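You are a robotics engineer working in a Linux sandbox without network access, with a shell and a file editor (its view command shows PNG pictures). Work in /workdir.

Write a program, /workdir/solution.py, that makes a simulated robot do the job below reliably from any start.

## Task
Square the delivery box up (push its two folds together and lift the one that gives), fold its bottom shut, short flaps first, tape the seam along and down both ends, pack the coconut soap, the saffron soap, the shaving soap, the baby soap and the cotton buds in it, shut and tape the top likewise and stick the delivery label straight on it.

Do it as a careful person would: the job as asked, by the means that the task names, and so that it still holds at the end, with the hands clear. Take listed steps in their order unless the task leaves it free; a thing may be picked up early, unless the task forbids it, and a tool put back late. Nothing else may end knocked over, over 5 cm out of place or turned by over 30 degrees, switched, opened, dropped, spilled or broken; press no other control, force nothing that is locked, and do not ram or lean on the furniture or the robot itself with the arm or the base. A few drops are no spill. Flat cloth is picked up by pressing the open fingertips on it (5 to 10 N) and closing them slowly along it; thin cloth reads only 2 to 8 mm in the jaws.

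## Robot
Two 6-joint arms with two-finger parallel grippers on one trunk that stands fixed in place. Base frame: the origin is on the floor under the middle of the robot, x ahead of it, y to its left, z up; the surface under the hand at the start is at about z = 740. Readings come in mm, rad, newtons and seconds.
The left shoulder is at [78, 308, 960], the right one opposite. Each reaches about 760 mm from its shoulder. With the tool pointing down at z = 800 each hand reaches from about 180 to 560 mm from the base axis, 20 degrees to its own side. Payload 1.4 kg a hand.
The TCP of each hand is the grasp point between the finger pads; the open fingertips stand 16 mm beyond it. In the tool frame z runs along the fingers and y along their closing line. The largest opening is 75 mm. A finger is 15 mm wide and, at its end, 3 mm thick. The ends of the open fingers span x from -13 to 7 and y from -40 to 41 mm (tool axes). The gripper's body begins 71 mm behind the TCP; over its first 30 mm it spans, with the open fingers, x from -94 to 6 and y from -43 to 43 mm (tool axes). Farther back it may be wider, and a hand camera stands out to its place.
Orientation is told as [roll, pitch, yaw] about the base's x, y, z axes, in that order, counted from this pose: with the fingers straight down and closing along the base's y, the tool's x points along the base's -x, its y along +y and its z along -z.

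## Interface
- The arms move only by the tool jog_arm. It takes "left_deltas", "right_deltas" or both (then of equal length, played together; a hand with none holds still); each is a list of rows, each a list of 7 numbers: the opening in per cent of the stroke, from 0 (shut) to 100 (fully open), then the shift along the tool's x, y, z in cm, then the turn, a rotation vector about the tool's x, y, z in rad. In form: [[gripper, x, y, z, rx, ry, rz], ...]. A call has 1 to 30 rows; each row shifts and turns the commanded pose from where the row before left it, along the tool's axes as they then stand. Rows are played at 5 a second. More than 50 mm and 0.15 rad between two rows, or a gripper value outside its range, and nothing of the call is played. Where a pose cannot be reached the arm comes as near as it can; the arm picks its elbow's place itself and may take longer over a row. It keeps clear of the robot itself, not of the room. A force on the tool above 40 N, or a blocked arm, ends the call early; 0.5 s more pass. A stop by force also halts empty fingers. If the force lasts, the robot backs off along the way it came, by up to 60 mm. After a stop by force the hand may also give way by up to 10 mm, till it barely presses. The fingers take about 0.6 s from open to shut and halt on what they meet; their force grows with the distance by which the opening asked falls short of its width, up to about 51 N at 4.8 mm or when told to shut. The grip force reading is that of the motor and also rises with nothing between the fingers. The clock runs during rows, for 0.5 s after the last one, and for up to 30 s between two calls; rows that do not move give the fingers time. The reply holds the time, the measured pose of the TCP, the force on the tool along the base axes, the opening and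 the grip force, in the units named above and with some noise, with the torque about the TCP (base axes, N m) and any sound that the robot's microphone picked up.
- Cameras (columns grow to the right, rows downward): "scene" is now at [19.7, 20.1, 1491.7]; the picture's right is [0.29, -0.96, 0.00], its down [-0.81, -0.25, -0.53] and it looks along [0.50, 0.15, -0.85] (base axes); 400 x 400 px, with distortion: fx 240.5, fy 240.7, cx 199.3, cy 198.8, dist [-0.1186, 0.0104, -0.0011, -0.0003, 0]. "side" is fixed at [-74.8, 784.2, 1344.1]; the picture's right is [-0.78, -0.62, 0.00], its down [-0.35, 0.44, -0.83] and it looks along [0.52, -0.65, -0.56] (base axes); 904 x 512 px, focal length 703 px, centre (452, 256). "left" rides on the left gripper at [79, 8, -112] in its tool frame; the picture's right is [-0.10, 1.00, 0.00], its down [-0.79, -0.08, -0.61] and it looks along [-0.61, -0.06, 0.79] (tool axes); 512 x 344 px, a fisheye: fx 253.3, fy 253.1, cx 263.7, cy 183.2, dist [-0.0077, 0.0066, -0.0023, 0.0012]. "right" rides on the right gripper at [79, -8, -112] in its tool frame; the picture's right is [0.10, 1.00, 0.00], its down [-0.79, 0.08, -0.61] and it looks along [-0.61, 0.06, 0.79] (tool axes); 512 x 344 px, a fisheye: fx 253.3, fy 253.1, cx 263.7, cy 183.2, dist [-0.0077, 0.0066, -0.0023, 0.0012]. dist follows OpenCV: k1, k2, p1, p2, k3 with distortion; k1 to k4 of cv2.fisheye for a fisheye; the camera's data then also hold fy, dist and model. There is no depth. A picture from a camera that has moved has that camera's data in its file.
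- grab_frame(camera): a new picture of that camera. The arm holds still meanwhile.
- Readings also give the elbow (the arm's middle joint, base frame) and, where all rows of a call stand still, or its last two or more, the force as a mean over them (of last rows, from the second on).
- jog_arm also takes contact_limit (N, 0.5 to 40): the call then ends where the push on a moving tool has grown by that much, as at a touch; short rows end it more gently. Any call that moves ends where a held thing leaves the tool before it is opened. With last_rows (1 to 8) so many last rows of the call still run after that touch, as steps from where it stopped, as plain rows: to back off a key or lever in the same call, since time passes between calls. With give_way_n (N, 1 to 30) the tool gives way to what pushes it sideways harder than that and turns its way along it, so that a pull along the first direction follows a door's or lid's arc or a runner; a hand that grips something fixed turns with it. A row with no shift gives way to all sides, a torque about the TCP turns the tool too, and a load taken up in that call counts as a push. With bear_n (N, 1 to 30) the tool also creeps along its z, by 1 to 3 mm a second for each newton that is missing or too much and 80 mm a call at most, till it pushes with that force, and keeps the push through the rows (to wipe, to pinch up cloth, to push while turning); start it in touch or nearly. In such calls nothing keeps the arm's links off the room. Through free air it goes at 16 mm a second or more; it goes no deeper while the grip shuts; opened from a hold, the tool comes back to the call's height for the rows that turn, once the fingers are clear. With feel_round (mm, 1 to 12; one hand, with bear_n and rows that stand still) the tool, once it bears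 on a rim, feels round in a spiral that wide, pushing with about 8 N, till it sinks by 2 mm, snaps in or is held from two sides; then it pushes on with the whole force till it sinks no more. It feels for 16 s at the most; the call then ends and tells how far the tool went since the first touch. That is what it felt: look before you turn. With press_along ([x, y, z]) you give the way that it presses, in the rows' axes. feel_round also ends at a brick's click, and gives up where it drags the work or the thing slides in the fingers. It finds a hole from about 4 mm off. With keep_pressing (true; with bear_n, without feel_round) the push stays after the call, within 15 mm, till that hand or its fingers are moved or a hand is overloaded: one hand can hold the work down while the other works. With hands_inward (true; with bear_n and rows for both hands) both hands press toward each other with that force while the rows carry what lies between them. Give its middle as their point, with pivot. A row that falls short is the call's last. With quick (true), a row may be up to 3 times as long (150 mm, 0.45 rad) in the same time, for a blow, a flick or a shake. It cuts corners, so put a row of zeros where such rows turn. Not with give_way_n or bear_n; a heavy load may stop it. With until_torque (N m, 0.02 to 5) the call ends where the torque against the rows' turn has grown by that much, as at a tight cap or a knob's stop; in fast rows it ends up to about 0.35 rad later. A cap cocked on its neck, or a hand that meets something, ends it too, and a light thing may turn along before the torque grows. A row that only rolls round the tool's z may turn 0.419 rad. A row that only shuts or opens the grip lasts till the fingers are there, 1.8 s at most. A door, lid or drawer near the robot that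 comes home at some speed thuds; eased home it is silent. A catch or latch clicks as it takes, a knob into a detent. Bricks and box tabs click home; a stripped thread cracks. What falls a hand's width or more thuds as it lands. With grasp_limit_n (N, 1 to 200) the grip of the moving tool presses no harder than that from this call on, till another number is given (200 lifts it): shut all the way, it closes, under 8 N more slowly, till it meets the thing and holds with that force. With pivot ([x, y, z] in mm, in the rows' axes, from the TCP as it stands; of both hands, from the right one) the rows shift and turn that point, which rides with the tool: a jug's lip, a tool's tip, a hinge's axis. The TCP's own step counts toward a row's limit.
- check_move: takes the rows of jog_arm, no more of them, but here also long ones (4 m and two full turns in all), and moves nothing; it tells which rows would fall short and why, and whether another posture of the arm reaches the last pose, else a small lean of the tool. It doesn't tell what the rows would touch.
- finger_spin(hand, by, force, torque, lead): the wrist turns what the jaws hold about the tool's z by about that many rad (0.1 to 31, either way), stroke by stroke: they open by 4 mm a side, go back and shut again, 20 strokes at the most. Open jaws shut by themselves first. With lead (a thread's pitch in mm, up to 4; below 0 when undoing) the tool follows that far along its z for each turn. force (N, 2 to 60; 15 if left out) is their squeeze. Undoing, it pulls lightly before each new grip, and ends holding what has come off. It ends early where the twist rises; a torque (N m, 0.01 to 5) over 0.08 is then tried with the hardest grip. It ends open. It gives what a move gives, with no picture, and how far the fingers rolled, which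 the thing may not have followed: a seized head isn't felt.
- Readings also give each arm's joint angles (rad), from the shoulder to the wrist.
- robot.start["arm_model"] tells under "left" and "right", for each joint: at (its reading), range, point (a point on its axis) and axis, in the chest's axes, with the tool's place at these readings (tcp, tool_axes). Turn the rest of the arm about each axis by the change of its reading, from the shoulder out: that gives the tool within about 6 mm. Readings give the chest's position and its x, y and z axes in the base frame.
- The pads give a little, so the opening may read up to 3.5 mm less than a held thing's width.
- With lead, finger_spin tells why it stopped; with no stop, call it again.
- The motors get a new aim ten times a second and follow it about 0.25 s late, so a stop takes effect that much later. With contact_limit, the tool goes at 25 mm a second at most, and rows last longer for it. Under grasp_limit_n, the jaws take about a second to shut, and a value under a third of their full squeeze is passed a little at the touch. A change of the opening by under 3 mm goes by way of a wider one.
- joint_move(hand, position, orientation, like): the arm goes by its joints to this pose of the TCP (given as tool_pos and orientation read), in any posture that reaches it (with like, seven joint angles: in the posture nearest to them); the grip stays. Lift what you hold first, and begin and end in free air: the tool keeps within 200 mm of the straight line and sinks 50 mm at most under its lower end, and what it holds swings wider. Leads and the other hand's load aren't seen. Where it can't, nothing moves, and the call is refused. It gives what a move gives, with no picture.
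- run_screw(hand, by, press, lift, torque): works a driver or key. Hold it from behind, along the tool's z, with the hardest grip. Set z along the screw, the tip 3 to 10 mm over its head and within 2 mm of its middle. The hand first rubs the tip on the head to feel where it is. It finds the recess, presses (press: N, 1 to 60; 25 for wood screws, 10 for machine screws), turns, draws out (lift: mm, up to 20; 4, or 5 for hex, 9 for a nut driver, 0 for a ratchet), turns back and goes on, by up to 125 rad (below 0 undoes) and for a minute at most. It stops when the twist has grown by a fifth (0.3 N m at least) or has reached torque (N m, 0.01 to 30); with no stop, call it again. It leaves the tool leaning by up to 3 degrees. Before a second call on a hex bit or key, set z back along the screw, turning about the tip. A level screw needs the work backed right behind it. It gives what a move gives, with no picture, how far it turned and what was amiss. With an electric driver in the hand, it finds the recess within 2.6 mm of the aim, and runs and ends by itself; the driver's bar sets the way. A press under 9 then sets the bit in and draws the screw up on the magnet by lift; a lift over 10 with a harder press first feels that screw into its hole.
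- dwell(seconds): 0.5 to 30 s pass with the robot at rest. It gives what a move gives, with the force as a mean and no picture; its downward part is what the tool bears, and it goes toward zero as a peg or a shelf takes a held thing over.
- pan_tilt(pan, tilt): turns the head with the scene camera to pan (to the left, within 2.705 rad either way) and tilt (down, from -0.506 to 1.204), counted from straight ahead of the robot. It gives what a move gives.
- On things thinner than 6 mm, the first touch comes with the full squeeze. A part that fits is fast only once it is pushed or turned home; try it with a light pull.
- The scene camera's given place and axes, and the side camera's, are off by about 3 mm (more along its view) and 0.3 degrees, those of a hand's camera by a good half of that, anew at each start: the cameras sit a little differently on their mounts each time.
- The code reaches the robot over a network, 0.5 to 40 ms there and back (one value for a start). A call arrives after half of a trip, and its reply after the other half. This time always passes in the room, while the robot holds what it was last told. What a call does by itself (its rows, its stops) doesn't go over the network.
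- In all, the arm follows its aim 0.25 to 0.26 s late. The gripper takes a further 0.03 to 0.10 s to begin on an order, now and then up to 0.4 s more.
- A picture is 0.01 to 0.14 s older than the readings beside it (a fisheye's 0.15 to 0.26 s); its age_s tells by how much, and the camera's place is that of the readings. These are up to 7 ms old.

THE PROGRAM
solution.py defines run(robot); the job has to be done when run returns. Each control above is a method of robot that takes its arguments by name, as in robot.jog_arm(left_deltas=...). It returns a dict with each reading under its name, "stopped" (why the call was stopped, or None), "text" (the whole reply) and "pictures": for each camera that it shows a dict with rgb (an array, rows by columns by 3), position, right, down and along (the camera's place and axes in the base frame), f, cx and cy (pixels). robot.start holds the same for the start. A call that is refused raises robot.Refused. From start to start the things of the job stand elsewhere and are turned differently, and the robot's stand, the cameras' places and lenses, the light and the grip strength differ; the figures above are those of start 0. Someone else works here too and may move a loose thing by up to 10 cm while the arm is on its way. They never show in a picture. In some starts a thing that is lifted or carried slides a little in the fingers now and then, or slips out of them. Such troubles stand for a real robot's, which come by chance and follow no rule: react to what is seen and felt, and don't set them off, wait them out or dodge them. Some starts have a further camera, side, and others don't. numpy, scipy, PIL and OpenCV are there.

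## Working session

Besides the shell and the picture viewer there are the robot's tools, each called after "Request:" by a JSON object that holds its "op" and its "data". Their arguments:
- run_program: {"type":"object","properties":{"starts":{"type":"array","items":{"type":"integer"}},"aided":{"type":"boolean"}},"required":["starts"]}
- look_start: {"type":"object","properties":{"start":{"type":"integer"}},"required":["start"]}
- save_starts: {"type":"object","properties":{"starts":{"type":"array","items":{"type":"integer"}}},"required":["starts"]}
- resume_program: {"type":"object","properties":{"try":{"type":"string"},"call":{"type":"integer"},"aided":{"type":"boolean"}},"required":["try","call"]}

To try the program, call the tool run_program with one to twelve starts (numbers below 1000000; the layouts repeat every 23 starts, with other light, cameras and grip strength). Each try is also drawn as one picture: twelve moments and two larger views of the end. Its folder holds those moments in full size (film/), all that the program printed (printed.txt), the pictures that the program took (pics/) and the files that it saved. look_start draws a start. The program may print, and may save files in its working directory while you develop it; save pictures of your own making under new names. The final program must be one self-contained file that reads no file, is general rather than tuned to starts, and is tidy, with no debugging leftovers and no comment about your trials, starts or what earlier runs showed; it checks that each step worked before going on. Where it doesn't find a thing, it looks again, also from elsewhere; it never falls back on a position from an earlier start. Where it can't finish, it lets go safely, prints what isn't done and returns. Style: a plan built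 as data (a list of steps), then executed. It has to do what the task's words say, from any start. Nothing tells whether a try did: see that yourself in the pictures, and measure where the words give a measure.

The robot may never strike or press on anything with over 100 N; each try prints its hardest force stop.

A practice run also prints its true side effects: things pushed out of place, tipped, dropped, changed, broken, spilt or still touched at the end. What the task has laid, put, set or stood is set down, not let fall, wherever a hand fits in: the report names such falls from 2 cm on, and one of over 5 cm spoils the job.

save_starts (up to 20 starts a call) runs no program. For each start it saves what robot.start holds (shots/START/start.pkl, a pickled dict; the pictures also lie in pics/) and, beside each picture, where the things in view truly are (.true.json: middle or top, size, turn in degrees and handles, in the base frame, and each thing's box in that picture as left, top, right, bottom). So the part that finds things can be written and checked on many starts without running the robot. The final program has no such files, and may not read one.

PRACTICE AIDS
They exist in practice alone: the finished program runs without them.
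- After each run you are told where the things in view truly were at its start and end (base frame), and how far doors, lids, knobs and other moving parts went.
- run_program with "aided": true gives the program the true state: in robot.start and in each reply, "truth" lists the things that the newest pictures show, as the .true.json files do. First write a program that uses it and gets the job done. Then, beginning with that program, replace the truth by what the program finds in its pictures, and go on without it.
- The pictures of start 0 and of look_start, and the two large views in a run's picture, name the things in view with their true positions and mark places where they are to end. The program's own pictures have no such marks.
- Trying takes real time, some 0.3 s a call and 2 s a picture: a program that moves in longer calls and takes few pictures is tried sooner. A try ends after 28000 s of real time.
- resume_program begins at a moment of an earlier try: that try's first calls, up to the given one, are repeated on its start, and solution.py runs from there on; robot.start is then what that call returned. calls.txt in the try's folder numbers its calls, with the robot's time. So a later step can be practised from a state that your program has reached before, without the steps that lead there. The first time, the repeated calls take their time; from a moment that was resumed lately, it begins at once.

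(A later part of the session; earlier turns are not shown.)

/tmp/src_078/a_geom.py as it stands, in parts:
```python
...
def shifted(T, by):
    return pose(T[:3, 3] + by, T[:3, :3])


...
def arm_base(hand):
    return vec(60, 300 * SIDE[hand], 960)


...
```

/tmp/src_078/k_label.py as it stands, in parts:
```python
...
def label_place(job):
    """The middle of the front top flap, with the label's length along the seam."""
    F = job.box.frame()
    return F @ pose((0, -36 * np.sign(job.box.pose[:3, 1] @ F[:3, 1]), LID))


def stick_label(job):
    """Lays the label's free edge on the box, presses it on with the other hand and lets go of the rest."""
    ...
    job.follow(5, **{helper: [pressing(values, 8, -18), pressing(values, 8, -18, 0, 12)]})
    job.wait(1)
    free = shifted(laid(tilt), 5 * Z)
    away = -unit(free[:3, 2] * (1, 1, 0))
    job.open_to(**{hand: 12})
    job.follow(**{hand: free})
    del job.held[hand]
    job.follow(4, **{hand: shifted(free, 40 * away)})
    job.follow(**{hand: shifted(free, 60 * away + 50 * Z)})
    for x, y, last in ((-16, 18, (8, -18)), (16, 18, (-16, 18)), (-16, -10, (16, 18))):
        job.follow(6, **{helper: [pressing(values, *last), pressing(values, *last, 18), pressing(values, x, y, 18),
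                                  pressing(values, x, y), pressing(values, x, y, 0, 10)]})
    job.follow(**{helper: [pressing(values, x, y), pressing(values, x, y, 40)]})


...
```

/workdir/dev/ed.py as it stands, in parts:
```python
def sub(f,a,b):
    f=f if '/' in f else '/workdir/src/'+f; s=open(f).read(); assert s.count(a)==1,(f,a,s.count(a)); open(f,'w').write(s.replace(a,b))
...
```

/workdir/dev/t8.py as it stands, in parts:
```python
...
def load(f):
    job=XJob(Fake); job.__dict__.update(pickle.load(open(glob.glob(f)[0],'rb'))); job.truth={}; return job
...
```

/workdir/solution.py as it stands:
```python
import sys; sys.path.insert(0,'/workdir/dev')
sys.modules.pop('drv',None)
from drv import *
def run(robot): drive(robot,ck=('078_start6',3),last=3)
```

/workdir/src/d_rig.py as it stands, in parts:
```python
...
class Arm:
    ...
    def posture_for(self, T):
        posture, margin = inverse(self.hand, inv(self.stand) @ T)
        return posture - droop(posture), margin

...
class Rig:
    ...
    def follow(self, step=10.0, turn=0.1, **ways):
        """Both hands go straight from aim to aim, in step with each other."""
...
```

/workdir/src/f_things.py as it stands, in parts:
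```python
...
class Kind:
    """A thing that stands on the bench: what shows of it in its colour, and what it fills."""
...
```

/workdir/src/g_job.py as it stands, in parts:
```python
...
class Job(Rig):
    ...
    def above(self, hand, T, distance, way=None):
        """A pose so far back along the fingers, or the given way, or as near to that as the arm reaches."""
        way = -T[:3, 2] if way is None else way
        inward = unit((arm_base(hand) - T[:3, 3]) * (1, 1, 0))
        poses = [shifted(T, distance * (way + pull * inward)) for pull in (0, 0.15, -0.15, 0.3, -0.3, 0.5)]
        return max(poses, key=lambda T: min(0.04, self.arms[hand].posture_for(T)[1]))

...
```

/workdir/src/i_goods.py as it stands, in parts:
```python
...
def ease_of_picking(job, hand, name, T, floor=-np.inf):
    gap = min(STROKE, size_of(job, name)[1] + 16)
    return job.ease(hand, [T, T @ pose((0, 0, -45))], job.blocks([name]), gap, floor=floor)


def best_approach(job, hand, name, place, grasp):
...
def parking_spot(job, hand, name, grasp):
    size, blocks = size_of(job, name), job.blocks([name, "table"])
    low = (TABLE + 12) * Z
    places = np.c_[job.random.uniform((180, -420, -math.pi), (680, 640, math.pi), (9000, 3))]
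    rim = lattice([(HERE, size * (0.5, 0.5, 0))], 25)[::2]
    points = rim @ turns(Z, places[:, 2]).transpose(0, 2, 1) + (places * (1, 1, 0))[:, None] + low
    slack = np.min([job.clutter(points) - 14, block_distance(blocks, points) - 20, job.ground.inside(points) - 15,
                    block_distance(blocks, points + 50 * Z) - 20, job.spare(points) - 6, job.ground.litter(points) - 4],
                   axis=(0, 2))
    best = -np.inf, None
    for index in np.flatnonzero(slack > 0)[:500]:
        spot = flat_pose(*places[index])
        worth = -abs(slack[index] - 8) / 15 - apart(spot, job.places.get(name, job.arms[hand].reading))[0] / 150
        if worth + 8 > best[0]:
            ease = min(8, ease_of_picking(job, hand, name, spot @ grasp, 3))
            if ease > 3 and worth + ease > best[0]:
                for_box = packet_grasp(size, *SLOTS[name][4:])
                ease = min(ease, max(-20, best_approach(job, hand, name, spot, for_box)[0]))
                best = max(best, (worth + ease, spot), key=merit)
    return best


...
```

```bash
cd /workdir; cat src/l_plan.py; cat dev/drv.py
```

```text
from k_label import *

# ----------------------------------------------------------------------------------------------
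# Choosing where on the bench each part of the job is done
# ----------------------------------------------------------------------------------------------

ON_FLAPS, ON_BOTTOM = Z * (HALF_HEIGHT["front"] + FLAP), Z * LID


def squaring_needs(job, F):
    pitch = squaring_pitch(job, F)
    stages = [at_folds(F, pitch, 0, 0, 0, -3, 13), at_folds(F, pitch, *OPENING[-1])]
    return [(hand, aims, 0, None) for hand, aims in both(stages).items()]


def laying_needs(job, F):
    T = shifted(F, Z * (WIDTH / 2 + 10))
    stages = [at_walls(USUAL_HOLD, T, END + out) for out in (0, 20)]
    return [(hand, aims, STROKE, None) for hand, aims in both(stages).items()]


def standing_needs(job, F):
    stages = [at_walls(USUAL_HOLD, shifted(F, ON_FLAPS) @ pose(R=rot(Z, -SQUARE) @ rot(Y, SQUARE)), END + 20)]
    return [(hand, aims, STROKE, None) for hand, aims in both(stages).items()] + folding_needs(F, SHORT, (-22, 117))


def folding_needs(F, sides, folds):
    return [(hand, [on_flap(H, fold) for fold in folds], 50, None) for rise in (ON_FLAPS, ON_BOTTOM)
            for hand, H in facing_hinges(shifted(F, rise), sides).items()]


def taping_needs(job, F):
    spots = ((FAR, WALL_LOW, 0, 9), (FAR, LID + 20, 0, 10), (NEAR, 105, 0, 30), (NEAR, WALL_LOW, 0, 25))
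    aims = [rolling(shifted(F, rise), GUN_GRASP, *spot) for rise in (ON_FLAPS, ON_BOTTOM) for spot in spots]
    needs = [(hand, [under_hinge(H, 22)], 50, None) for hand, H in facing_hinges(shifted(F, ON_BOTTOM), LONG).items()]
    needs.append(("left", [holding_flaps(shifted(F, ON_BOTTOM), vec(-55, -10, 30), 0, FLAP_PRESS)], 30, None))
    return [("right", aims, 24, carried_balls(job, "gun", GUN_GRASP))] + needs + folding_needs(F, LONG, (-22, 90))


def packing_needs(job, F):
    poses = [np.matmul(*in_slot(shifted(F, BOX_FLOOR * Z), size_of(job, name), slot)) for name, slot in SLOTS.items()]
    return [("left", [Aim(shifted(T, rise * Z)) for T in poses for rise in (0, 85)], 40, None)]


# For each station: what the hands need there, half the floor that the box takes (along x and y), how much of that
# may overhang the bench, and the best and the farthest allowed x, y and yaw.
STATIONS = {
    "taping": (taping_needs, (135, 80), 40, (440, 110, 0), (90, 110, 12)),
    "folding": (standing_needs, (125, 125), 55, (400, 80, 90), (110, 130, 10)),
    "packing": (packing_needs, (125, 125), 65, (400, 110, 70), (110, 140, 30)),
    "laying": (laying_needs, (125, 110), 45, (400, 100, 0), (130, 150, 15)),
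    "squaring": (squaring_needs, (122, 171), 35, (400, 100, 0), (170, 170, 25)),
}
ROUND = ("squaring", "laying", "folding", "taping", "packing", "folding")


def floor_taken(F, half, height=250):
    return [block(F, (-half[0], -half[1], 20), (half[0], half[1], height))]


def choose_station(job, name):
    needs, half, overhang, best, span = STATIONS[name]
    solids = job.blocks(["box", "table", *GOODS])
    goods = [lattice(job.things[good], 30) for good in GOODS if good in job.places]
    now, right = job.box.frame(), job.arms["right"]
    lean = gun_lean(job, job.gun_home, GUN_GRASP, job.blocks(["box", "gun", *GOODS]))
    at_gun = right.body(right.posture_for(leaning(job.gun_home, GUN_GRASP, lean, lean))[0], 48)

    def score(values, floor):
        F = flat_pose(values[0], values[1], values[2] * DEG)
        taken = floor_taken(F, half, 150)
        points = lattice(taken, 45)
        cost = np.abs(values - best) @ (0.02, 0.02, 0.1) + sum(block_distance(taken, good).min() < 15 for good in goods)
        if name == "squaring":
            cost += 0.03 * np.linalg.norm((F - now)[:2, 3]) + 5 * apart(F, now)[1]
        worst = min(16, block_distance(solids, points).min(), job.clutter(points).min(), job.ground.inside(points).min() + overhang + 16)
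        if name == "taping":
            worst = min(worst, (block_distance(floor_taken(F, (END, WIDTH / 2), 215), at_gun[0]) - at_gun[1]).min() - 10)
        for hand, aims, gap, carried in needs(job, F) if worst - cost > floor else ():
            if worst - cost > floor:
                job.arms[hand].carry(balls=carried)
                worst = min(worst, job.ease(hand, aims, solids, gap, None, floor + cost, FIXED["table"]))
                job.arms[hand].carry()
        return worst - cost

    seeds = [best, (*now[:2, 3], heading(now[:3, 0]) / DEG)]
    ease, values = best_choice(score, vec(*best) - span, vec(*best) + span, seeds, 250, 15.5)
    job.note("station", name, ease, values)
    job.stations[name] = flat_pose(values[0], values[1], values[2] * DEG)


def plan_stations(job):
    """Chooses the stations, and maps how far each spot of the bench lies from all that they need."""
    low = np.zeros(FLOOR.shape[:2], np.uint8)
    for name, (needs, half, *_) in STATIONS.items():
        choose_station(job, name)
        for hand, aims, gap, carried in needs(job, job.stations[name]):
            arm = job.arms[hand]
            arm.carry(balls=carried)
            centres, radii = arm.body(np.array([arm.posture_for(aim.pose)[0] for aim in aims]), gap)
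            for centre, radius in zip(centres.reshape(-1, 3), np.tile(radii, len(aims))):
                if centre[2] - radius < TABLE + 62:
                    cell = ((centre - FLOOR[0, 0]) / CELL).round().astype(int)
                    cv2.circle(low, (int(cell[1]), int(cell[0])), round(radius / CELL), 1, -1)
            arm.carry()
        low |= block_distance(floor_taken(job.stations[name], half), FLOOR + 30 * Z) < 0
    for first, second in zip(ROUND, ROUND[1:]):
        for centre in np.linspace(job.stations[first][:3, 3], job.stations[second][:3, 3], 5):
            low |= np.linalg.norm(FLOOR - centre, axis=-1) < 130
    job.spare_map = CELL * ndimage.distance_transform_edt(low == 0) - 10


def make_room(job):
    """Moves the packets that stand where the box or the hands will be."""
    for name in GOODS:
        if name not in job.packed and (name not in job.places or job.spare(lattice(job.things[name])).min() < 0):
            move_packet(job, name)


# ----------------------------------------------------------------------------------------------
# The steps
# ----------------------------------------------------------------------------------------------

def square_box(job):
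    for _ in range(3):
        job.see_box()
        if job.box.corner > 72 * DEG:
            return
        if job.box.corner < 10 * DEG:
            slide_flat_box(job, job.stations["squaring"])
        square_up(job, job.stations["laying"])
    raise Trouble("the box does not stay open")


def turn_up(job, end, station):
    """Rolls the box over till that end is up."""
    while job.box.upper_end != end:
        tip_forward(job, job.stations[station])
        job.see_box(rigid=end == TOP)


def fold_short_flaps(job):
    F = bring_box(job, job.stations["folding"])
    fold_flaps(job, facing_hinges(F, SHORT), *((117, 7, 20, 75) if job.packed else (145, 7, 12, 86)))
    if see_flaps(job)[0].min() < 60:
        raise Trouble("a short flap does not stay down")


def tuck_short_flaps(job):
    """Over the goods the short flaps cannot be bent far enough to stay level, so a long flap is laid on them."""
    trap_short_flaps(job, bring_box(job, job.stations["folding"]))
    if see_flaps(job)[1].max() < 22:
        raise Trouble("the long flap does not stay over the short ones")


def fold_long_flaps(job):
    front_toward = SIDE[label_approach(job)[0]] * Y if job.packed else None
    hinges = facing_hinges(bring_box(job, job.stations["taping"], front_toward), LONG)
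    folds = {hand: job.box.flaps[job.box.flap_at(H)] / DEG for hand, H in hinges.items()}
    if abs(folds["left"] - folds["right"]) > 20:
        fold_flaps(job, hinges, 70, 14, 10, 38, backing=max(folds, key=folds.get))
        see_flaps(job)
    fold_flaps(job, facing_hinges(job.box.frame(), LONG), 90, 14, 20, 53)
    if see_flaps(job)[1].min() < 38:
        raise Trouble("a long flap does not stay down")


def stand_clear(job):
    job.travel(**PARKED)


def taping_steps(end):
    return [(f"tape the {end} seam down its far end", tape_far_end),
            (f"tape the {end} flaps shut", tape_flaps_shut),
            (f"tape the {end} seam all along", tape_seam),
            (f"tape the {end} seam down its near end", tape_near_end),
            ("put the tape gun back", put_gun_back)]


PLAN = [
    ("find the things", survey),
    ("choose where to work", plan_stations),
    ("make room", make_room),
    ("square the box up", square_box),
    ("stand the box bottom up", turn_up, BOTTOM, "folding"),
    ("fold the bottom's short flaps", fold_short_flaps),
    ("fold the bottom's long flaps", fold_long_flaps),
    *taping_steps("bottom"),
    ("turn the box over", turn_up, TOP, "taping"),
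    *[(f"pack the {name}", pack, name) for name in SLOTS],
    ("fold the top's short flaps", fold_short_flaps),
    ("tuck the top's short flaps under", tuck_short_flaps),
    ("fold the top's long flaps", fold_long_flaps),
    *taping_steps("top"),
    ("stick the label on", stick_label),
    ("check the label", check_label),
    ("take the hands clear", stand_clear),
]


def let_go(job):
    """Takes the pushes off, opens the fingers that carry nothing, and draws the hands back."""
    for hand, arm in job.arms.items():
        if hand in job.held and job.held[hand][0] != "label" and arm.gap < 10:
            del job.held[hand]
            arm.carry()
    job.follow(**{hand: arm.tool() for hand, arm in job.arms.items()})
    for hand, arm in job.arms.items():
        if hand not in job.held and arm.opening < arm.gap - 0.8:
            job.grip(**{hand: min(STROKE, arm.gap + 14)})
        if job.room(hand, arm.posture(), job.blocks()).min() < 12:
            job.follow(6, **{hand: job.above(hand, arm.aim.pose, 40, Z if hand in job.held else None)})


def recover(job):
    """After a step has gone wrong: frees the hands, puts a held packet down and looks at the box again."""
    let_go(job)
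    for hand, (name, grasp) in list(job.held.items()):
        if name in GOODS:
            put_aside(job, hand, parking_spot(job, hand, name, grasp)[1])
    if job.stations:
        see_flaps(job) if job.box.upper_end else job.see_box()


def attempt(job, step, arguments, tries=4):
    for job.failures in range(tries):
        try:
            if job.failures:
                recover(job)
            return step(job, *arguments)
        except (Trouble, job.robot.Refused) as trouble:
            job.note("TROUBLE", trouble)
            if job.failures == tries - 1:
                raise


def run(robot):
    job = Job(robot)
    for index, (_, step, *arguments) in enumerate(PLAN):
        try:
            attempt(job, step, arguments)
        except (Trouble, robot.Refused) as trouble:
            print(f"Stopped because {trouble}. Not done: {'; '.join(words for words, *_ in PLAN[index:])}.")
            for last in (recover, put_gun_back, stand_clear):
                with contextlib.suppress(Trouble, robot.Refused):
                    last(job)
            return
"""development driver: logging, checkpoints, comparison with the truth"""
import sys,os,pickle,time,traceback,glob; sys.path.insert(0,'/workdir/src')
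for m in [m for m in sys.modules if m[1:2]=='_' and m[0].isalpha()]: del sys.modules[m]
from l_plan import *
import l_plan
def fmt(w):
    if isinstance(w,np.ndarray):
        if w.shape==(4,4): return '<%.0f %.0f %.0f>'%(*w[:2,3],heading(w[:3,0])/DEG)
        return '['+' '.join(fmt(x) for x in w)+']'
    if isinstance(w,(list,tuple)): return '('+' '.join(fmt(x) for x in w)+')'
    if isinstance(w,dict): return fmt(list(w.values()))
    if isinstance(w,(float,np.floating)): return ('%.0f' if abs(w)>=10 else '%.1f' if abs(w)>=1 else '%.2f')%w
    return str(w)
def say(*w): print(*map(fmt,w),flush=True)
def log(*w): open('log.txt','a').write(('' if w[0]=='|' else '\n')+' '.join(map(fmt,w))+' ')
def slim(v):
    import copy; v=copy.copy(v); v.tints=None; return v
def fat(v):
    l=np.log(cv2.GaussianBlur(v.rgb.astype(np.float32),(0,0),0.8)+10); r,g,b=l[...,0],l[...,1],l[...,2]
    v.tints=np.dstack([r-b,g-(r+b)/2,l.mean(2)])-v.bench.astype(np.float32); return v
class XJob(Job):
    n=0; t=0
    def call(s,control,**kw):
        r=Job.call(s,control,**kw); s.n+=1; s.t=r.get('t',s.t)
        if control!='grab_frame' and control!='dwell': s.truth={}
        for t in r.get('truth',[]) if control=='grab_frame' else []: s.truth[t['name']]=t
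        odd=[l for l in r['text'].split('\n') if not l.startswith(('t:','left_','right_','chest','head','taken','stops so far','heard: rip')) and 'joints allow' not in l]
        if odd or r['stopped']: log('  !',s.n,control,str(r['stopped'] or odd)[:260],*[a.lag().round(2) for h,a in s.arms.items() if h+'_deltas' in kw])
        return r
    def look(s,*c):
        V=Job.look(s,*c)
        if s.keep: pickle.dump(([slim(v) for v in V],s.dump()),open(f'views{s.n}.pkl','wb'))
        return V
    def dump(s): return {k:v for k,v in s.__dict__.items() if k not in('robot','clutter','ground','spare_map','feel')}
    def note(s,*w):
        if w[0]=='|': return log(*w)
        if w[0]=='box': w=(w[0],w[1],np.r_[w[2][:2],w[2][2:]/DEG].round().astype(int))
        if w[0]=='TROUBLE': w+=(' '.join(f'{f.name}:{f.lineno}' for f in traceback.extract_tb(w[1].__traceback__)[1:]),)
        log('  ',s.n,*w)
    def put_box(s,box):
        Job.put_box(s,box); T=s.truth; e=[]; fl=[]
        for k,(M,h) in box.parts.items():
            n='delivery box'+('' if k=='front' else f' {k} wall' if isinstance(k,str) else f' {k[0]} {"bottom" if k[1]>0 else "top"} flap')
            if n in T and 'centre' in T[n]:
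                if isinstance(k,str): e.append(M[:3,3]-T[n]['centre'])
                elif k[1]==box.upper_end and abs(T[n].get('now',0))>2: fl.append('%s=%.0f'%(k[0][0],T[n]['now']))
        if e and 'off' not in s.__dict__: s.off=np.mean(e,0)*(1,1,0)
        if e or fl: log('|','err',*([max(e-s.off,key=np.linalg.norm).round().astype(int)] if e else []),*fl,*['c=%.0f'%T[n]['now'] for n in T if n.endswith(('right wall','left wall')) and 'now' in T[n]][:1])
    def put(s,name,P):
        Job.put(s,name,P); t=s.truth.get({'gun':'red tape gun','feeder':'delivery label'}.get(name,name))
        if t: log('|','err',(P[:2,3]-t['centre'][:2]-getattr(s,'off',Z)[:2]).round().astype(int),round(wrap(heading(P[:3,0])/DEG-t['yaw'],90)))
def drive(robot,ck=None,last=99,keep=False,hook=None,tries=1):
    job=XJob(robot); job.truth={}; first=0
    if ck:
        first=ck[1]; d=pickle.load(open(sorted(glob.glob(f'/workdir/runs/{ck[0]}*'))[0]+f'/ck{first}.pkl','rb')); job.__dict__.update(d); job.things.update(FIXED)
        if 't' in robot.start:
            for a in job.arms.values(): a.read(robot.start)
    job.keep=keep
    if hook: hook(job)
    for i,(name,step,*args) in list(enumerate(PLAN))[first:last+1]:
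        pickle.dump({k:v for k,v in job.__dict__.items() if k not in('robot','feel')},open(f'ck{i}.pkl','wb')); log(f'STEP {i} call {job.n} t {job.t:.0f}:',name); t=time.process_time()
        try:
            attempt(job,step,args,tries)
        except Exception as e:
            tb=traceback.extract_tb(e.__traceback__); m=f'FAILED step {i} call {job.n}: {e!r} '+' '.join(f'{f.name}:{f.lineno}' for f in tb[1:]); log(m); say(m if not isinstance(e,Trouble) else m[:24]); return job
        log('   cpu',time.process_time()-t)
    pickle.dump({k:v for k,v in job.__dict__.items() if k not in('robot','feel')},open(f'ck{i+1}.pkl','wb')); log(f'STEP {i+1} call {job.n} t {job.t:.0f}: end'); say('done',job.n,job.t)
    return job
def why(job,hand,poses,blocks,gap=None,beside=None,floor=0,touched=()):
    a=job.arms[hand]; out=[]
    for T in poses:
        q,m=a.posture_for(T.pose if isinstance(T,Aim) else T); c,r=a.body(q,gap); c=c[0]
        jm=np.minimum(q-JOINT_LOW,JOINT_HIGH-q); o=[(100*m,'q%d'%(jm.argmin()+1) if jm.min()<=m+1e-2 else 'reach')]
        ids={id(b):n for n,B in job.things.items() for b in B}
        ds=[(block_distance([b],c)-r,ids.get(id(b),'?')) for b in blocks]+[(job.clutter(c)-r,'clutter')]
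        if touched: ds.append((np.where(np.arange(len(r))<2*len(FINGER_BALLS),99,block_distance(touched,c)+10-r),'touched'))
        if beside is not None: ds.append(((cdist(c,beside[0].reshape(-1,3))-beside[1]).min(1)-10-r,'arm'))
        o+=[(d.min(),f'{n}/{d.argmin()}') for d,n in ds]; out.append('%.0f:%s'%min(o))
    return hand[0]+' '+' '.join(out)
def explain(job,mod):
    "after each best_choice in mod, tell what limits the best"
    def bc(score,*a,**k):
        r=best_choice(score,*a,**k); e=job.ease; o=[]
        job.ease=lambda *a,**k:(o.append(why(job,*a,**k)),e(*a,**k))[1]; score(r[1],-np.inf); del job.ease
        if r[0]<3: log('      why',r[0],r[1],' | '.join(o))
        return r
    mod.best_choice=bc
def spy(job):
    "after each feel with the gun, log the truth"
    f=job.feel
    def feel(*a,**k):
        f(*a,**k)
        if 'right' not in k or 'right' not in job.held: return
        r=job.robot.grab_frame(camera='scene'); job.n+=1; T={t['name']:t for t in r['truth']}; g=T.get('red tape gun'); A=job.arms['right']; aim=A.aim
        ws=[T[n]['centre'] for n in ('delivery box','delivery box back wall') if n in T]; c=np.mean(ws,0)
        F=job.box.frame(); ro=apply(inv(F),apply(A.tool(),aim.at))
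        al=unit(aim.push) if aim.push.any() else None
        log('     spy kin',ro.round(0),'foot',g and g['foot_top_z'][0]-c[2]+12.5,'gun',g and vec(*g['centre'])-c,g and g['tilt'],'box',c,T['delivery box']['yaw'],T['delivery box']['tilt'],'F',A.push(aim.at,al),'L',job.arms['left'].push())
    job.__dict__['feel']=feel
    XJob.__getstate__=lambda s:{k:v for k,v in s.__dict__.items() if k!='feel'}
```

```bash
cd /workdir; cat src/d_rig.py
```

```text
from c_body import *

# ----------------------------------------------------------------------------------------------
# Moving the soft arms
# ----------------------------------------------------------------------------------------------

TIP = vec(0, 0, 16)
STROKE = 75.0
SOFTNESS = 1 / vec(90, 90, 90, 10, 10, 9)
UNREAD_FLEX = vec(0.11, 0.11, 0.11, 0.035, 0.035, 0.035)
FRICTION = vec(0.6, 0.6, 0.6, 0.06, 0.06, 0.06)
FIRM, GENTLE = vec(7, 7, 7, 2.2, 2.2, 2), vec(2.2, 2.2, 2.2, 0.9, 0.9, 0.7)
MOST_LAG = 0.26
TALLEST = 185.0
FIXED = {
    "table": [block(np.eye(4), (0, -1500, 500), (1500, 1500, TABLE))],
    "trunk": [block(np.eye(4), (-75, -440, 790), (173, 440, 868)), block(np.eye(4), (-90, -50, 890), (15, 50, 1560))],
}


class Trouble(Exception):
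    """A step did not go as it should."""


class Stopped(Trouble):
    """A move ended early."""


class Aim:
    """Where the tool is truly to be, and the force with which its point `at` is to push there."""

    trim = np.zeros(6)

    def __init__(self, T, push=(0, 0, 0), at=TIP, trim=trim):
        self.pose, self.push, self.at, self.trim = T, np.asarray(push, float), at, trim

    def toward(self, other, s):
        return Aim(blend(self.pose, other.pose, s), self.push + s * (other.push - self.push),
                   other.at if other.push.any() else self.at, self.trim + s * (other.trim - self.trim))


def tip_at(point, R, push=(0, 0, 0)):
    return Aim(pose(point, R) @ pose(-TIP), push)


def droop(posture):
    """How far the hand's own weight bends the wrist beyond what its motors read."""
    pitch = posture[1] + posture[2] + posture[3] - math.pi / 2
    sideways = math.sin(pitch) * math.sin(posture[4])
    return vec(0, 0, 0, 0.42 * math.tanh(3 * math.cos(pitch)), -0.27 * math.tanh(3 * sideways), 0) * DEG


class Arm:
    """One arm: its errors, its load and what it was last told."""

    def __init__(self, hand, reply):
        self.hand = hand
        self.zeros, self.stand, self.camera_seat = np.zeros(6), np.eye(4), np.eye(4)
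        self.weight, self.weight_at, self.carried = 0.0, np.zeros(3), None
        self.read(reply)
        self.command, self.opening, self.aim = self.reading, self.gap, Aim(self.reading)

    def read(self, reply):
        turn = Rotation.from_euler("xyz", reply[self.hand + "_orientation"]).as_matrix()
        self.reading = pose(reply[self.hand + "_tool_pos"], turn @ DOWN)
        self.gap = min(STROKE, max(0.0, reply[self.hand + "_finger_gap"]))
        self.angles = [float(angle) for angle in reply[self.hand + "_joint angles"]]

    def carry(self, weight=0.0, at=(0, 0, 0), balls=None):
        self.weight, self.weight_at, self.carried = weight, vec(*at), balls

    def body(self, postures, gap=None, bare=False):
        balls = hand_balls(max(self.gap, self.opening) if gap is None else gap, None if bare else self.carried)
        centres, radii = arm_balls(self.hand, postures, balls)
        return apply(self.stand, centres), radii

    def posture_for(self, T):
        posture, margin = inverse(self.hand, inv(self.stand) @ T)
        return posture - droop(posture), margin

    def pose_for(self, posture):
        return self.stand @ forward(self.hand, posture + droop(posture))

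    def lag(self):
        return inverse(self.hand, self.command)[0] - inverse(self.hand, self.reading)[0]

    def posture(self):
        return inverse(self.hand, self.reading)[0] + self.zeros - UNREAD_FLEX * self.lag()

    def tool(self):
        return self.pose_for(self.posture())

    def tip(self):
        return apply(self.tool(), TIP)

    def shortfall(self):
        return apply(self.aim.pose, TIP) - self.tip()

    def levers(self, posture, at):
        """Joint torques for each newton along the base axes at a point of the tool."""
        T, points, axes, _ = chain(self.hand, posture)
        return np.cross(axes, apply(T, at) - points) / 1000

    def order(self, aim):
        """The command that brings the tool to the aim."""
        posture, margin = self.posture_for(aim.pose)
        if margin < -0.03:
            raise Trouble(f"the {self.hand} hand cannot reach {aim.pose[:3, 3].round()}")
        torque = aim.trim.copy()
        if aim.push.any():
            torque += self.levers(posture, aim.at) @ aim.push
        if self.weight:
            torque += self.levers(posture, self.weight_at)[:, 2] * self.weight
        told = posture - self.zeros + SOFTNESS * (1 + UNREAD_FLEX) * torque
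        return forward(self.hand, np.clip(told, COMMAND_LOW, COMMAND_HIGH))

    def ease_of_pushing(self, aim):
        """A push is told as a pose beyond the aim, which must not lie too far off, nor in the robot's trunk."""
        told = inverse(self.hand, self.order(aim))[0]
        centres, radii = arm_balls(self.hand, told, hand_balls(STROKE / 2))
        lag = np.abs(told + self.zeros - self.posture_for(aim.pose)[0]).max()
        return min(400 * (MOST_LAG - lag), (block_distance(FIXED["trunk"], centres) - radii).min())

    def torques(self):
        """What the joints bear beyond the load, from how far they give way."""
        return self.lag() / SOFTNESS - self.levers(self.posture(), self.weight_at)[:, 2] * self.weight

    def push(self, at=TIP, along=None):
        """The likeliest force with which the tool pushes, mainly along a direction where one is known."""
        spread = 900 * np.eye(3) if along is None else 900 * np.outer(along, along) + 0.5 * np.eye(3)
        levers = self.levers(self.posture(), at)
        return spread @ levers.T @ np.linalg.solve(levers @ spread @ levers.T + np.diag(FRICTION ** 2), self.torques())

    def trimmed(self, aim, most):
        """The aim, with the torques added that now hold the tool off its course."""
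        trim, pressing = self.torques(), aim if aim.push.any() else self.aim
        if pressing.push.any():
            along = unit(pressing.push)
            trim = trim - self.levers(self.posture(), pressing.at) @ along * (self.push(pressing.at, along) @ along)
        return Aim(aim.pose, aim.push, aim.at, trim / max(1, np.abs(trim / most).max()))


COMMAND_LOW = np.maximum(JOINT_LOW + 0.004, vec(-9, -9, 0.3, -9, -9, -9))
COMMAND_HIGH = JOINT_HIGH - 0.004


class Rig:
    """The robot, with moves that keep clear of the known things."""

    def __init__(self, robot):
        self.robot = robot
        self.arms = {hand: Arm(hand, robot.start) for hand in SIDE}
        self.things = dict(FIXED)
        self.ground = None
        self.random = np.random.default_rng(0)

    def call(self, control, **arguments):
        reply = getattr(self.robot, control)(**arguments)
        if "t" in reply:
            for arm in self.arms.values():
                arm.read(reply)
        return reply

    def wait(self, seconds):
        self.call("dwell", seconds=seconds)

    def play(self, tracks, **options):
        """Plays, for each hand, a list of (aim, command) pairs, one to a row."""
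        count = max(len(track) for track in tracks.values())
        for first in range(0, count, 30):
            rows = {}
            for hand, track in tracks.items():
                arm, rows[hand + "_deltas"] = self.arms[hand], []
                for index in range(first, min(count, first + 30)):
                    arm.aim, command = track[min(index, len(track) - 1)]
                    change, arm.command = inv(arm.command) @ command, command
                    row = np.r_[100 * arm.opening / STROKE, change[:3, 3] / 10, rotvec(change)]
                    rows[hand + "_deltas"].append(row.tolist())
            reply = self.call("jog_arm", **rows, **options)
            if reply["stopped"] or "out of reach" in reply["text"]:
                for hand in tracks:
                    self._stay(hand)
                raise Stopped(reply["stopped"] or "a hand could not go all the way")

    def _stay(self, hand):
        """Makes the measured pose the commanded one, so that the next rows start from a known pose."""
        arm = self.arms[hand]
        arm.command = arm.reading
        turn = Rotation.from_matrix(arm.reading[:3, :3] @ DOWN).as_euler("xyz")
        with contextlib.suppress(self.robot.Refused):
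            self.call("joint_move", hand=hand, position=arm.reading[:3, 3].tolist(), orientation=turn.tolist(), like=arm.angles)
        arm.aim = Aim(arm.tool())

    def follow(self, step=10.0, turn=0.1, **ways):
        """Both hands go straight from aim to aim, in step with each other."""
        ways = {hand: [a if isinstance(a, Aim) else Aim(a) for a in (way if isinstance(way, list) else [way])]
                for hand, way in ways.items()}
        tracks = {hand: [(self.arms[hand].aim, self.arms[hand].command)] for hand in ways}
        for index in range(max(len(way) for way in ways.values())):
            legs = {hand: (tracks[hand][-1][0], way[min(index, len(way) - 1)]) for hand, way in ways.items()}
            rows = 1.0
            for hand, (start, end) in legs.items():
                far, wide = apart(start.pose, end.pose)
                told_far, told_wide = apart(tracks[hand][-1][1], self.arms[hand].order(end))
                rows = max(rows, far / step, wide / turn, told_far / max(step, 15), told_wide / 0.12)
            rows = math.ceil(rows - 0.05)
            for row in range(1, rows + 1):
                self._add_row(tracks, {hand: start.toward(end, row / rows) for hand, (start, end) in legs.items()})
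        self.play({hand: track[1:] for hand, track in tracks.items()})

    def feel(self, step=6.0, most=FIRM, **aims):
        """One short move that makes up for whatever held the hands back before it."""
        aims = {hand: aim if isinstance(aim, Aim) else Aim(aim) for hand, aim in aims.items()}
        self.follow(step, **{hand: self.arms[hand].trimmed(aim, most) for hand, aim in aims.items()})

    def arrive(self, step=8.0, within=1.2, **aims):
        """Goes straight to the aims, and makes up for the joints' friction till the fingertips are there."""
        self.follow(step, **aims)
        for _ in range(2):
            if any(np.linalg.norm(self.arms[hand].shortfall()) > within for hand in aims):
                self.feel(most=GENTLE, **aims)

    def _add_row(self, tracks, aims):
        orders = {hand: (tracks[hand][-1][1], self.arms[hand].order(aim)) for hand, aim in aims.items()}
        parts = int(max((vec(*apart(*pair)) / (48, 0.145)).max() for pair in orders.values())) + 1
        for hand, (before, after) in orders.items():
            tracks[hand] += [(aims[hand], blend(before, after, (part + 1) / parts)) for part in range(parts)]

    def open_to(self, **gaps):
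        """Sets the openings that the fingers take on during the next move."""
        for hand, gap in gaps.items():
            self.arms[hand].opening = gap

    def grip(self, limit=None, **gaps):
        self.open_to(**gaps)
        options = {} if limit is None else {"grasp_limit_n": limit}
        self.play({hand: [(self.arms[hand].aim, self.arms[hand].command)] for hand in gaps}, **options)

    def blocks(self, without=()):
        return [b for name, blocks in self.things.items() if name not in without for b in blocks]

    def clutter(self, points):
        """Distance to the things that are not the job's; till the bench is mapped, they may stand anywhere."""
        return self.ground.clutter(points) if self.ground else points[..., 2] - (TABLE + TALLEST)

    def other(self, hand):
        return self.arms["left" if hand == "right" else "right"]

    def room(self, hand, postures, blocks, beside=None, gap=None, touched=()):
        """Clearance of each ball in each posture; the fingers alone may meet the touched blocks."""
        centres, radii = self.arms[hand].body(postures, gap)
        room = np.minimum(block_distance(blocks, centres), self.clutter(centres))
        links = sum(len(balls) for balls in ARM_BALLS.values())
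        room[:, :-links] = np.minimum(room[:, :-links], shoulder_distance(hand, centres[:, 4 - links], centres[:, :-links]))
        if touched:
            rest = slice(2 * len(FINGER_BALLS), None)
            room[:, rest] = np.minimum(room[:, rest], block_distance(touched, centres[:, rest]) + 10)
        if beside is not None:
            distances = cdist(centres.reshape(-1, 3), beside[0].reshape(-1, 3)) - beside[1]
            room = np.minimum(room, distances.min(1).reshape(room.shape) - 10)
        return room - radii

    def ease(self, hand, poses, blocks, gap=None, beside=None, floor=-np.inf, touched=()):
        """How comfortably the poses are reached: the least of clearance (mm) and joint margin (0.01 rad)."""
        postures, worst = [], np.inf
        for T in poses:
            posture, margin = self.arms[hand].posture_for(T.pose if isinstance(T, Aim) else T)
            postures.append(posture)
            worst = min(worst, 100 * margin, 500 * margin - 4)
            if isinstance(T, Aim) and T.push.any() and margin > 0:
                worst = min(worst, self.arms[hand].ease_of_pushing(T))
            if worst <= floor:
                return worst
        return min(worst, self.room(hand, np.array(postures), blocks, beside, gap, touched).min())

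    def route(self, hand, goal, beside, margin=18.0):
        """Postures that lead to the goal clear of everything."""
        arm, blocks = self.arms[hand], self.blocks()
        ends = np.array([arm.posture_for(arm.aim.pose)[0], goal])
        end_room, end_centres = self.room(hand, ends, blocks, beside), arm.body(ends)[0]

        def free(a, b):
            postures = np.linspace(a, b, int(np.abs((b - a) * JOINT_SWEEP).sum() / 14) + 2)
            for some in (postures[2::5], postures):
                if len(some):
                    gone = np.linalg.norm(arm.body(some)[0][:, None] - end_centres, axis=-1)
                    needed = np.minimum(margin, (end_room - 3 + 0.12 * gone).min(1))
                    if wrist_radius(some).min() < 70 or (self.room(hand, some, blocks, beside) < needed).any():
                        return False
            return True

        path = self._search(*ends, free)
        if path is None:
            raise Trouble(f"no free way for the {hand} arm")
        for _ in range(25 if len(path) > 2 else 0):
            first, last = sorted(self.random.uniform(0, len(path) - 1, 2))
            a, b = (path[int(s)] + s % 1 * (path[int(s) + 1] - path[int(s)]) for s in (first, last))
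            if int(first) < int(last) and free(a, b):
                path = path[:int(first) + 1] + [a, b] + path[int(last) + 1:]
        return path

    def _search(self, start, goal, free):
        """Grows a tree of postures from either end till the two join."""
        if free(start, goal):
            return [start, goal]
        trees = [[[start]], [[goal]]]
        for attempt in range(1500):
            tree, facing = trees[attempt % 2], trees[1 - attempt % 2]
            spread = vec(0.4, 0.5, 0.5, 0.6, 0.5, 0.6) * self.random.uniform(0.2, 1 + attempt / 300)
            target = start + self.random.uniform() * (goal - start) + spread * self.random.normal(size=6)
            target = np.clip(target, COMMAND_LOW + 0.12, COMMAND_HIGH - 0.12)
            branch = min(tree, key=lambda path: np.linalg.norm((path[-1] - target) * JOINT_SWEEP))
            far = np.linalg.norm((branch[-1] - target) * JOINT_SWEEP)
            target = branch[-1] + (target - branch[-1]) * min(1, self.random.uniform(40, 250) / far)
            if free(branch[-1], target):
                tree.append(branch + [target])
                nearest = min(facing, key=lambda path: np.linalg.norm((path[-1] - target) * JOINT_SWEEP))
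                if free(target, nearest[-1]):
                    return (tree[-1] + nearest[::-1])[::1 - 2 * (attempt % 2)]
        return None

    def travel(self, step=40.0, **goals):
        """Takes the hands to their goals through free air, both at once where their ways are apart."""
        standing = {hand: arm.posture() for hand, arm in self.arms.items()}
        paths = {}
        for hand, goal in goals.items():
            arm, other = self.arms[hand], self.other(hand)
            posture, margin = arm.posture_for(goal.pose if isinstance(goal, Aim) else goal)
            if margin < -0.03:
                raise Trouble(f"the {hand} hand cannot reach its goal")
            paths[hand] = self._paced(arm, self.route(hand, posture, other.body(standing[other.hand])), step)
            standing[hand] = posture
        groups = [[hand] for hand in paths]
        if len(paths) == 2:
            rows = np.arange(max(len(path) for path in paths.values()))
            (a, ra), (b, rb) = (self.arms[h].body(p[np.minimum(rows, len(p) - 1)]) for h, p in paths.items())
            if min((cdist(p, q) - ra[:, None] - rb).min() for p, q in zip(a, b)) > 50:
                groups = [list(paths)]
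        for group in groups:
            self.follow(48, 0.145, **{hand: [self.arms[hand].pose_for(q) for q in paths[hand]] for hand in group})

    @staticmethod
    def _paced(arm, path, step):
        """One posture for each row along the path, with a gentle start and end."""
        fine = np.vstack([np.linspace(a, b, 12, endpoint=False) for a, b in zip(path, path[1:])] + [path[-1]])
        poses = [arm.pose_for(q) for q in fine]
        costs = [max(vec(*apart(a, b)) / (step, 0.12 * step / 40)) for a, b in zip(poses, poses[1:])]
        costs = np.r_[0, np.cumsum(np.maximum(costs, np.abs(np.diff(fine, axis=0)).max(1) / 0.2))]
        speeds = np.r_[0.5, np.ones(math.ceil(max(0, costs[-1] - 1.4))), 0.6, 0.3]
        marks = np.cumsum(speeds) / speeds.sum() * costs[-1]
        return np.column_stack([np.interp(marks, costs, joint) for joint in fine.T])


JOINT_SWEEP = vec(450, 450, 400, 250, 180, 100)


def best_choice(score, low, high, seeds=(), tries=400, enough=np.inf):
    """The values between low and high that score best: a random search that narrows round the leaders."""
    random, low, high = np.random.default_rng(0), vec(*low), vec(*high)
    leaders = []
    for attempt in range(tries):
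        if attempt < len(seeds):
            values = np.clip(seeds[attempt], low, high)
        elif attempt < tries // 4:
            values = random.uniform(low, high)
        else:
            left = 1 - attempt / tries
            parent = leaders[int(random.uniform() * left * len(leaders))][1]
            spread = (high - low) * (0.03 + 0.25 * left) * random.uniform(0.2, 1)
            values = np.clip(parent + spread * random.normal(size=len(low)) * (random.uniform(size=len(low)) < 0.6), low, high)
        floor = leaders[-1][0] if len(leaders) == 8 else -np.inf
        leaders = sorted(leaders + [(score(values, floor), values)], key=lambda leader: -leader[0])[:8]
        if leaders[0][0] >= enough:
            break
    return leaders[0]
```

```bash
cd /workdir; cat dev/ed.py; cat dev/dryall.sh; cat dev/redo.py; cat dev/build.py
```

```text
def sub(f,a,b):
    f=f if '/' in f else '/workdir/src/'+f; s=open(f).read(); assert s.count(a)==1,(f,a,s.count(a)); open(f,'w').write(s.replace(a,b))
def cut(f,a,b,new):
    "replace from the start of a up to the start of b (None: end)"
    f=f if '/' in f else '/workdir/src/'+f; s=open(f).read(); assert s.count(a)==1,(f,a,s.count(a)); i=s.index(a); j=len(s) if b is None else s.index(b,i+len(a)); open(f,'w').write(s[:i]+new+s[j:])
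cd /workdir; export OMP_NUM_THREADS=1 OPENBLAS_NUM_THREADS=1
python3 dev/dry.py [5,2,6,16,7,9] $1 > /tmp/o1 2>&1 & python3 dev/dry.py [13,0,3,18,21,22] $1 > /tmp/o2 2>&1; wait; cat /tmp/o1 /tmp/o2 | cut -c1-250
"""redo.py layout step notes [module]: repeat a failed dry step"""
import sys; k,i=int(sys.argv[1]),int(sys.argv[2]); N=sys.argv[3].split(','); M=sys.argv[4:]; sys.argv[1]='[]'
from dry import *
job=load(f'/tmp/pre{k}.pkl'); job.__class__=Dry
Kind.find=lambda s,*a,**k:(job.gun_home if s.colour=='red' else label_place(job),1.0)
job.note=lambda *w: say('  ',*w) if w[0] in N else 0
if M: explain(job,sys.modules[M[0]])
say(job.stations,[(n[:3],T) for n,T in job.places.items()])
try: PLAN[i][1](job,*PLAN[i][2:]); print('ok')
except Exception as e: print(repr(e),' '.join(f'{f.name}:{f.lineno}' for f in traceback.extract_tb(e.__traceback__)[1:]))
"""concatenates src/*.py into a self-contained program: build.py [out]"""
import glob,re,ast,sys,collections
parts=[]
for f in sorted(glob.glob('/workdir/src/?_*.py')):
    s=re.sub(r'^from \w_\w+ import \*\n','',open(f).read(),flags=re.M); L=s.split('\n'); drop=set()
    for n in ast.walk(ast.parse(s)):
        if isinstance(n,ast.Expr) and isinstance(n.value,ast.Call) and getattr(n.value.func,'attr','')=='note': drop|=set(range(n.lineno-1,n.end_lineno))
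        if isinstance(n,ast.FunctionDef) and n.name=='note': drop|=set(range(n.lineno-1,n.end_lineno+1))
    parts.append('\n'.join(l for i,l in enumerate(L) if i not in drop).strip('\n'))
s='\n\n\n'.join(parts)+'\n'; t=ast.parse(s)
open(sys.argv[1] if len(sys.argv)>1 else '/workdir/solution.py','w').write(s)
used=collections.Counter(n.id for n in ast.walk(t) if isinstance(n,ast.Name) and isinstance(n.ctx,ast.Load))+collections.Counter(n.attr for n in ast.walk(t) if isinstance(n,ast.Attribute) and isinstance(n.ctx,ast.Load))
names=[n.name for n in ast.walk(t) if isinstance(n,(ast.FunctionDef,ast.ClassDef))]+[x.id for n in t.body if isinstance(n,ast.Assign) for g in n.targets for x in ast.walk(g) if isinstance(x,ast.Name)]+[a.asname or a.name for n in t.body if isinstance(n,(ast.Import,ast.ImportFrom)) for a in n.names]
import builtins
bound={n.id for n in ast.walk(t) if isinstance(n,ast.Name) and not isinstance(n.ctx,ast.Load)}|{n.arg for n in ast.walk(t) if isinstance(n,ast.arg)}|set(names)|set(dir(builtins))|{n.name for n in ast.walk(t) if isinstance(n,ast.ExceptHandler)}
import symtable
def walk(tb):
    for y in tb.get_symbols():
        if tb.get_name()!='top' and y.is_global() and y.is_referenced() and y.get_name() not in names and not hasattr(builtins,y.get_name()): yield tb.get_name()+':'+y.get_name()
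    for c in tb.get_children(): yield from walk(c)
print(s.count('\n'),'lines; unused',[n for n in names if not used[n] and n not in('run','__init__')],'undefined',list(walk(symtable.symtable(s,'s','exec'))),'long',sum(len(l)>132 for l in s.split('\n')))
```

```bash
cd /workdir; dev/py - <<'E'
from ed import *
sub('i_goods.py','''        if worth + 8 > best[0]:
            ease = min(8, ease_of_picking(job, hand, name, spot @ grasp, 3))''','''        worth -= max(0, np.linalg.norm((spot[:3, 3] - arm_base("left"))[:2]) - 500) / 25
        if worth + 8 > best[0]:
            ease = min(8, ease_of_picking(job, hand, name, spot @ grasp, 3))''')
sub('i_goods.py','max(-20, best_approach(job, hand, name, spot, for_box)[0])','max(-20, best_approach(job, "left", name, spot, for_box)[0])')
sub('k_label.py','job.follow(**{hand: shifted(free, 60 * away + 50 * Z)})','job.follow(**{hand: job.above(hand, shifted(free, 40 * away), 40, Z + 0.3 * away)})')
E
(dev/py dev/dry.py [5,7] move > /tmp/o1 2>&1 & dev/py dev/dry.py [9] move > /tmp/o2 2>&1; wait; cat /tmp/o1 /tmp/o2 | cut -c1-220)
```

```text
    move coconut soap left 10 [-1.0 0.00 0.00 0.00] 7.2 <288 454 154>
    move coconut soap right 8.1 [0.57 -0.08 -47 0.12] -2.3 <398 -182 -143>
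    move shaving soap left 10 [-1.0 0.00 0.00 0.00] 7.7 <400 399 130>
    move baby soap left 10 [-1.0 0.00 0.00 0.00] 6.9 <559 271 90>
    move baby soap right 8.0 [0.76 0.05 -49 -0.03] -1.5 <446 -161 -148>
5 FAILED step 26: Trouble('the left hand cannot reach [345. 252. 900.]') stick_label:117 follow:204 order:108
    move saffron soap left 10 [-1.0 0.00 0.00 0.00] 6.9 <278 322 101>
    move saffron soap right 8.6 [0.09 -0.02 -34 0.05] 5.7 <269 293 -101>
    move shaving soap left 10 [-1.0 0.00 0.00 0.00] 6.0 <581 229 -71>
    move shaving soap right 7.2 [0.28 26 2.0 -1.1] -30 <535 -178 -83>
    move baby soap left 9.4 [1.0 -0.03 -15 -0.16] 4.8 <265 424 -88>
    move baby soap right 8.5 [1.0 -0.12 -38 -0.01] -26 <582 -40 -161>
    move cotton buds left 9.5 [0.08 -0.22 -4.6 2.6] 7.6 <362 334 77>
7 ok calls 542 pics 157 t 1091 cpu 66 {}
    move saffron soap left 10 [-1.0 0.00 0.00 0.00] 6.7 <522 288 -131>
    move saffron soap right 8.8 [0.61 0.15 -29 0.17] -28 <535 -91 -166>
    move shaving soap left 9.4 [0.66 -0.05 -14 -0.06] 5.5 <337 291 131>
    move shaving soap right 9.1 [0.58 0.02 -22 -0.00] -26 <542 -107 166>
    move baby soap left 10 [-1.0 0.00 0.00 0.00] 6.1 <234 338 107>
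    move baby soap right 6.5 [0.34 35 -0.07 0.28] -27 <534 -105 -40>
    move cotton buds left 10 [1.0 0.00 0.00 0.00] -inf None
    move cotton buds right 7.5 [0.88 8.2 -41 0.08] -31 <472 -284 113>
    move cotton buds left 5.6 [-1.00 -12 -50 12] -4.1 <610 361 -103>
    move cotton buds right 10 [-1.0 0.00 0.00 0.00] 1.8 <243 -206 176>
9 ok calls 557 pics 161 t 1115 cpu 73 {}
```

```bash
cd /workdir; sed -n 117p src/k_label.py; cat > /tmp/q.py <<'E'
import sys; sys.argv=['x','[]']
from dry import *
job=load('/tmp/pre5.pkl'); job.__class__=Dry
Kind.find=lambda s,*a,**k:(job.gun_home if s.colour=='red' else label_place(job),1.0)
job.note=lambda *w: say('  ',*w) if 'label' in w[0] else 0
f=Rig.follow
def fo(s,*a,**k):
    if 'left' in k and not isinstance(k['left'],list):
        T=k['left'].pose if isinstance(k['left'],Aim) else k['left']; q,m=s.arms['left'].posture_for(T); say(T[:3,3],T[:3,2],q,m)
    return f(s,*a,**k)
Rig.follow=fo
say(job.stations, JOINT_LOW,JOINT_HIGH)
try: stick_label(job)
except Exception as e: print(e)
E
dev/py /tmp/q.py
```

```text
    job.follow(**{hand: job.above(hand, shifted(free, 40 * away), 40, Z + 0.3 * away)})
(<408 130 3> <344 79 90> <378 109 70> <346 122 3> <346 109 -0>) [-2.6 -1.5 0.04 -1.5 -1.5 -2.1] [2.6 2.1 3.1 1.5 1.5 2.1]
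   label left 1.7 [91 45 0.96]
   label right -3.9 [106 52 0.23]
   label seen 1.0 (0.00 0.00)
[183 -125 831] [-0.01 -0.71 -0.70] [-1.1 0.47 2.2 -0.26 -0.36 -1.2] 0.85
[183 -119 825] [-0.01 -0.71 -0.70] [-1.1 0.47 2.2 -0.29 -0.37 -1.2] 0.82
[183 -116 821] [-0.01 -0.71 -0.70] [-1.1 0.48 2.2 -0.31 -0.37 -1.2] 0.80
[183 -112 818] [-0.01 -0.71 -0.70] [-1.0 0.48 2.3 -0.32 -0.38 -1.2] 0.79
[183 -112 848] [-0.01 -0.71 -0.70] [-1.0 0.38 2.2 -0.20 -0.38 -1.2] 0.81
[183 -112 918] [-0.01 -0.71 -0.70] [-1.0 0.21 2.1 0.08 -0.38 -1.2] 0.89
   label gap 0
   label tilt 10 27 [99 47]
[366 195 863] [0.03 -0.98 -0.17] [0.17 0.87 1.7 1.2 -1.3 0.70] 0.19
[366 195 858] [0.03 -0.98 -0.17] [0.17 0.89 1.7 1.2 -1.3 0.70] 0.19
[366 195 854] [0.03 -0.98 -0.17] [0.17 0.90 1.7 1.2 -1.3 0.70] 0.19
[366 195 860] [0.03 -0.98 -0.17] [0.17 0.88 1.7 1.2 -1.3 0.70] 0.19
[365 235 860] [0.03 -0.98 -0.17] [0.28 0.98 1.6 1.5 -1.3 0.98] 0.01
[345 252 900] [0.03 -0.98 -0.17] [0.34 0.86 1.7 1.7 -1.2 1.1] -0.13
the left hand cannot reach [345. 252. 900.]
```

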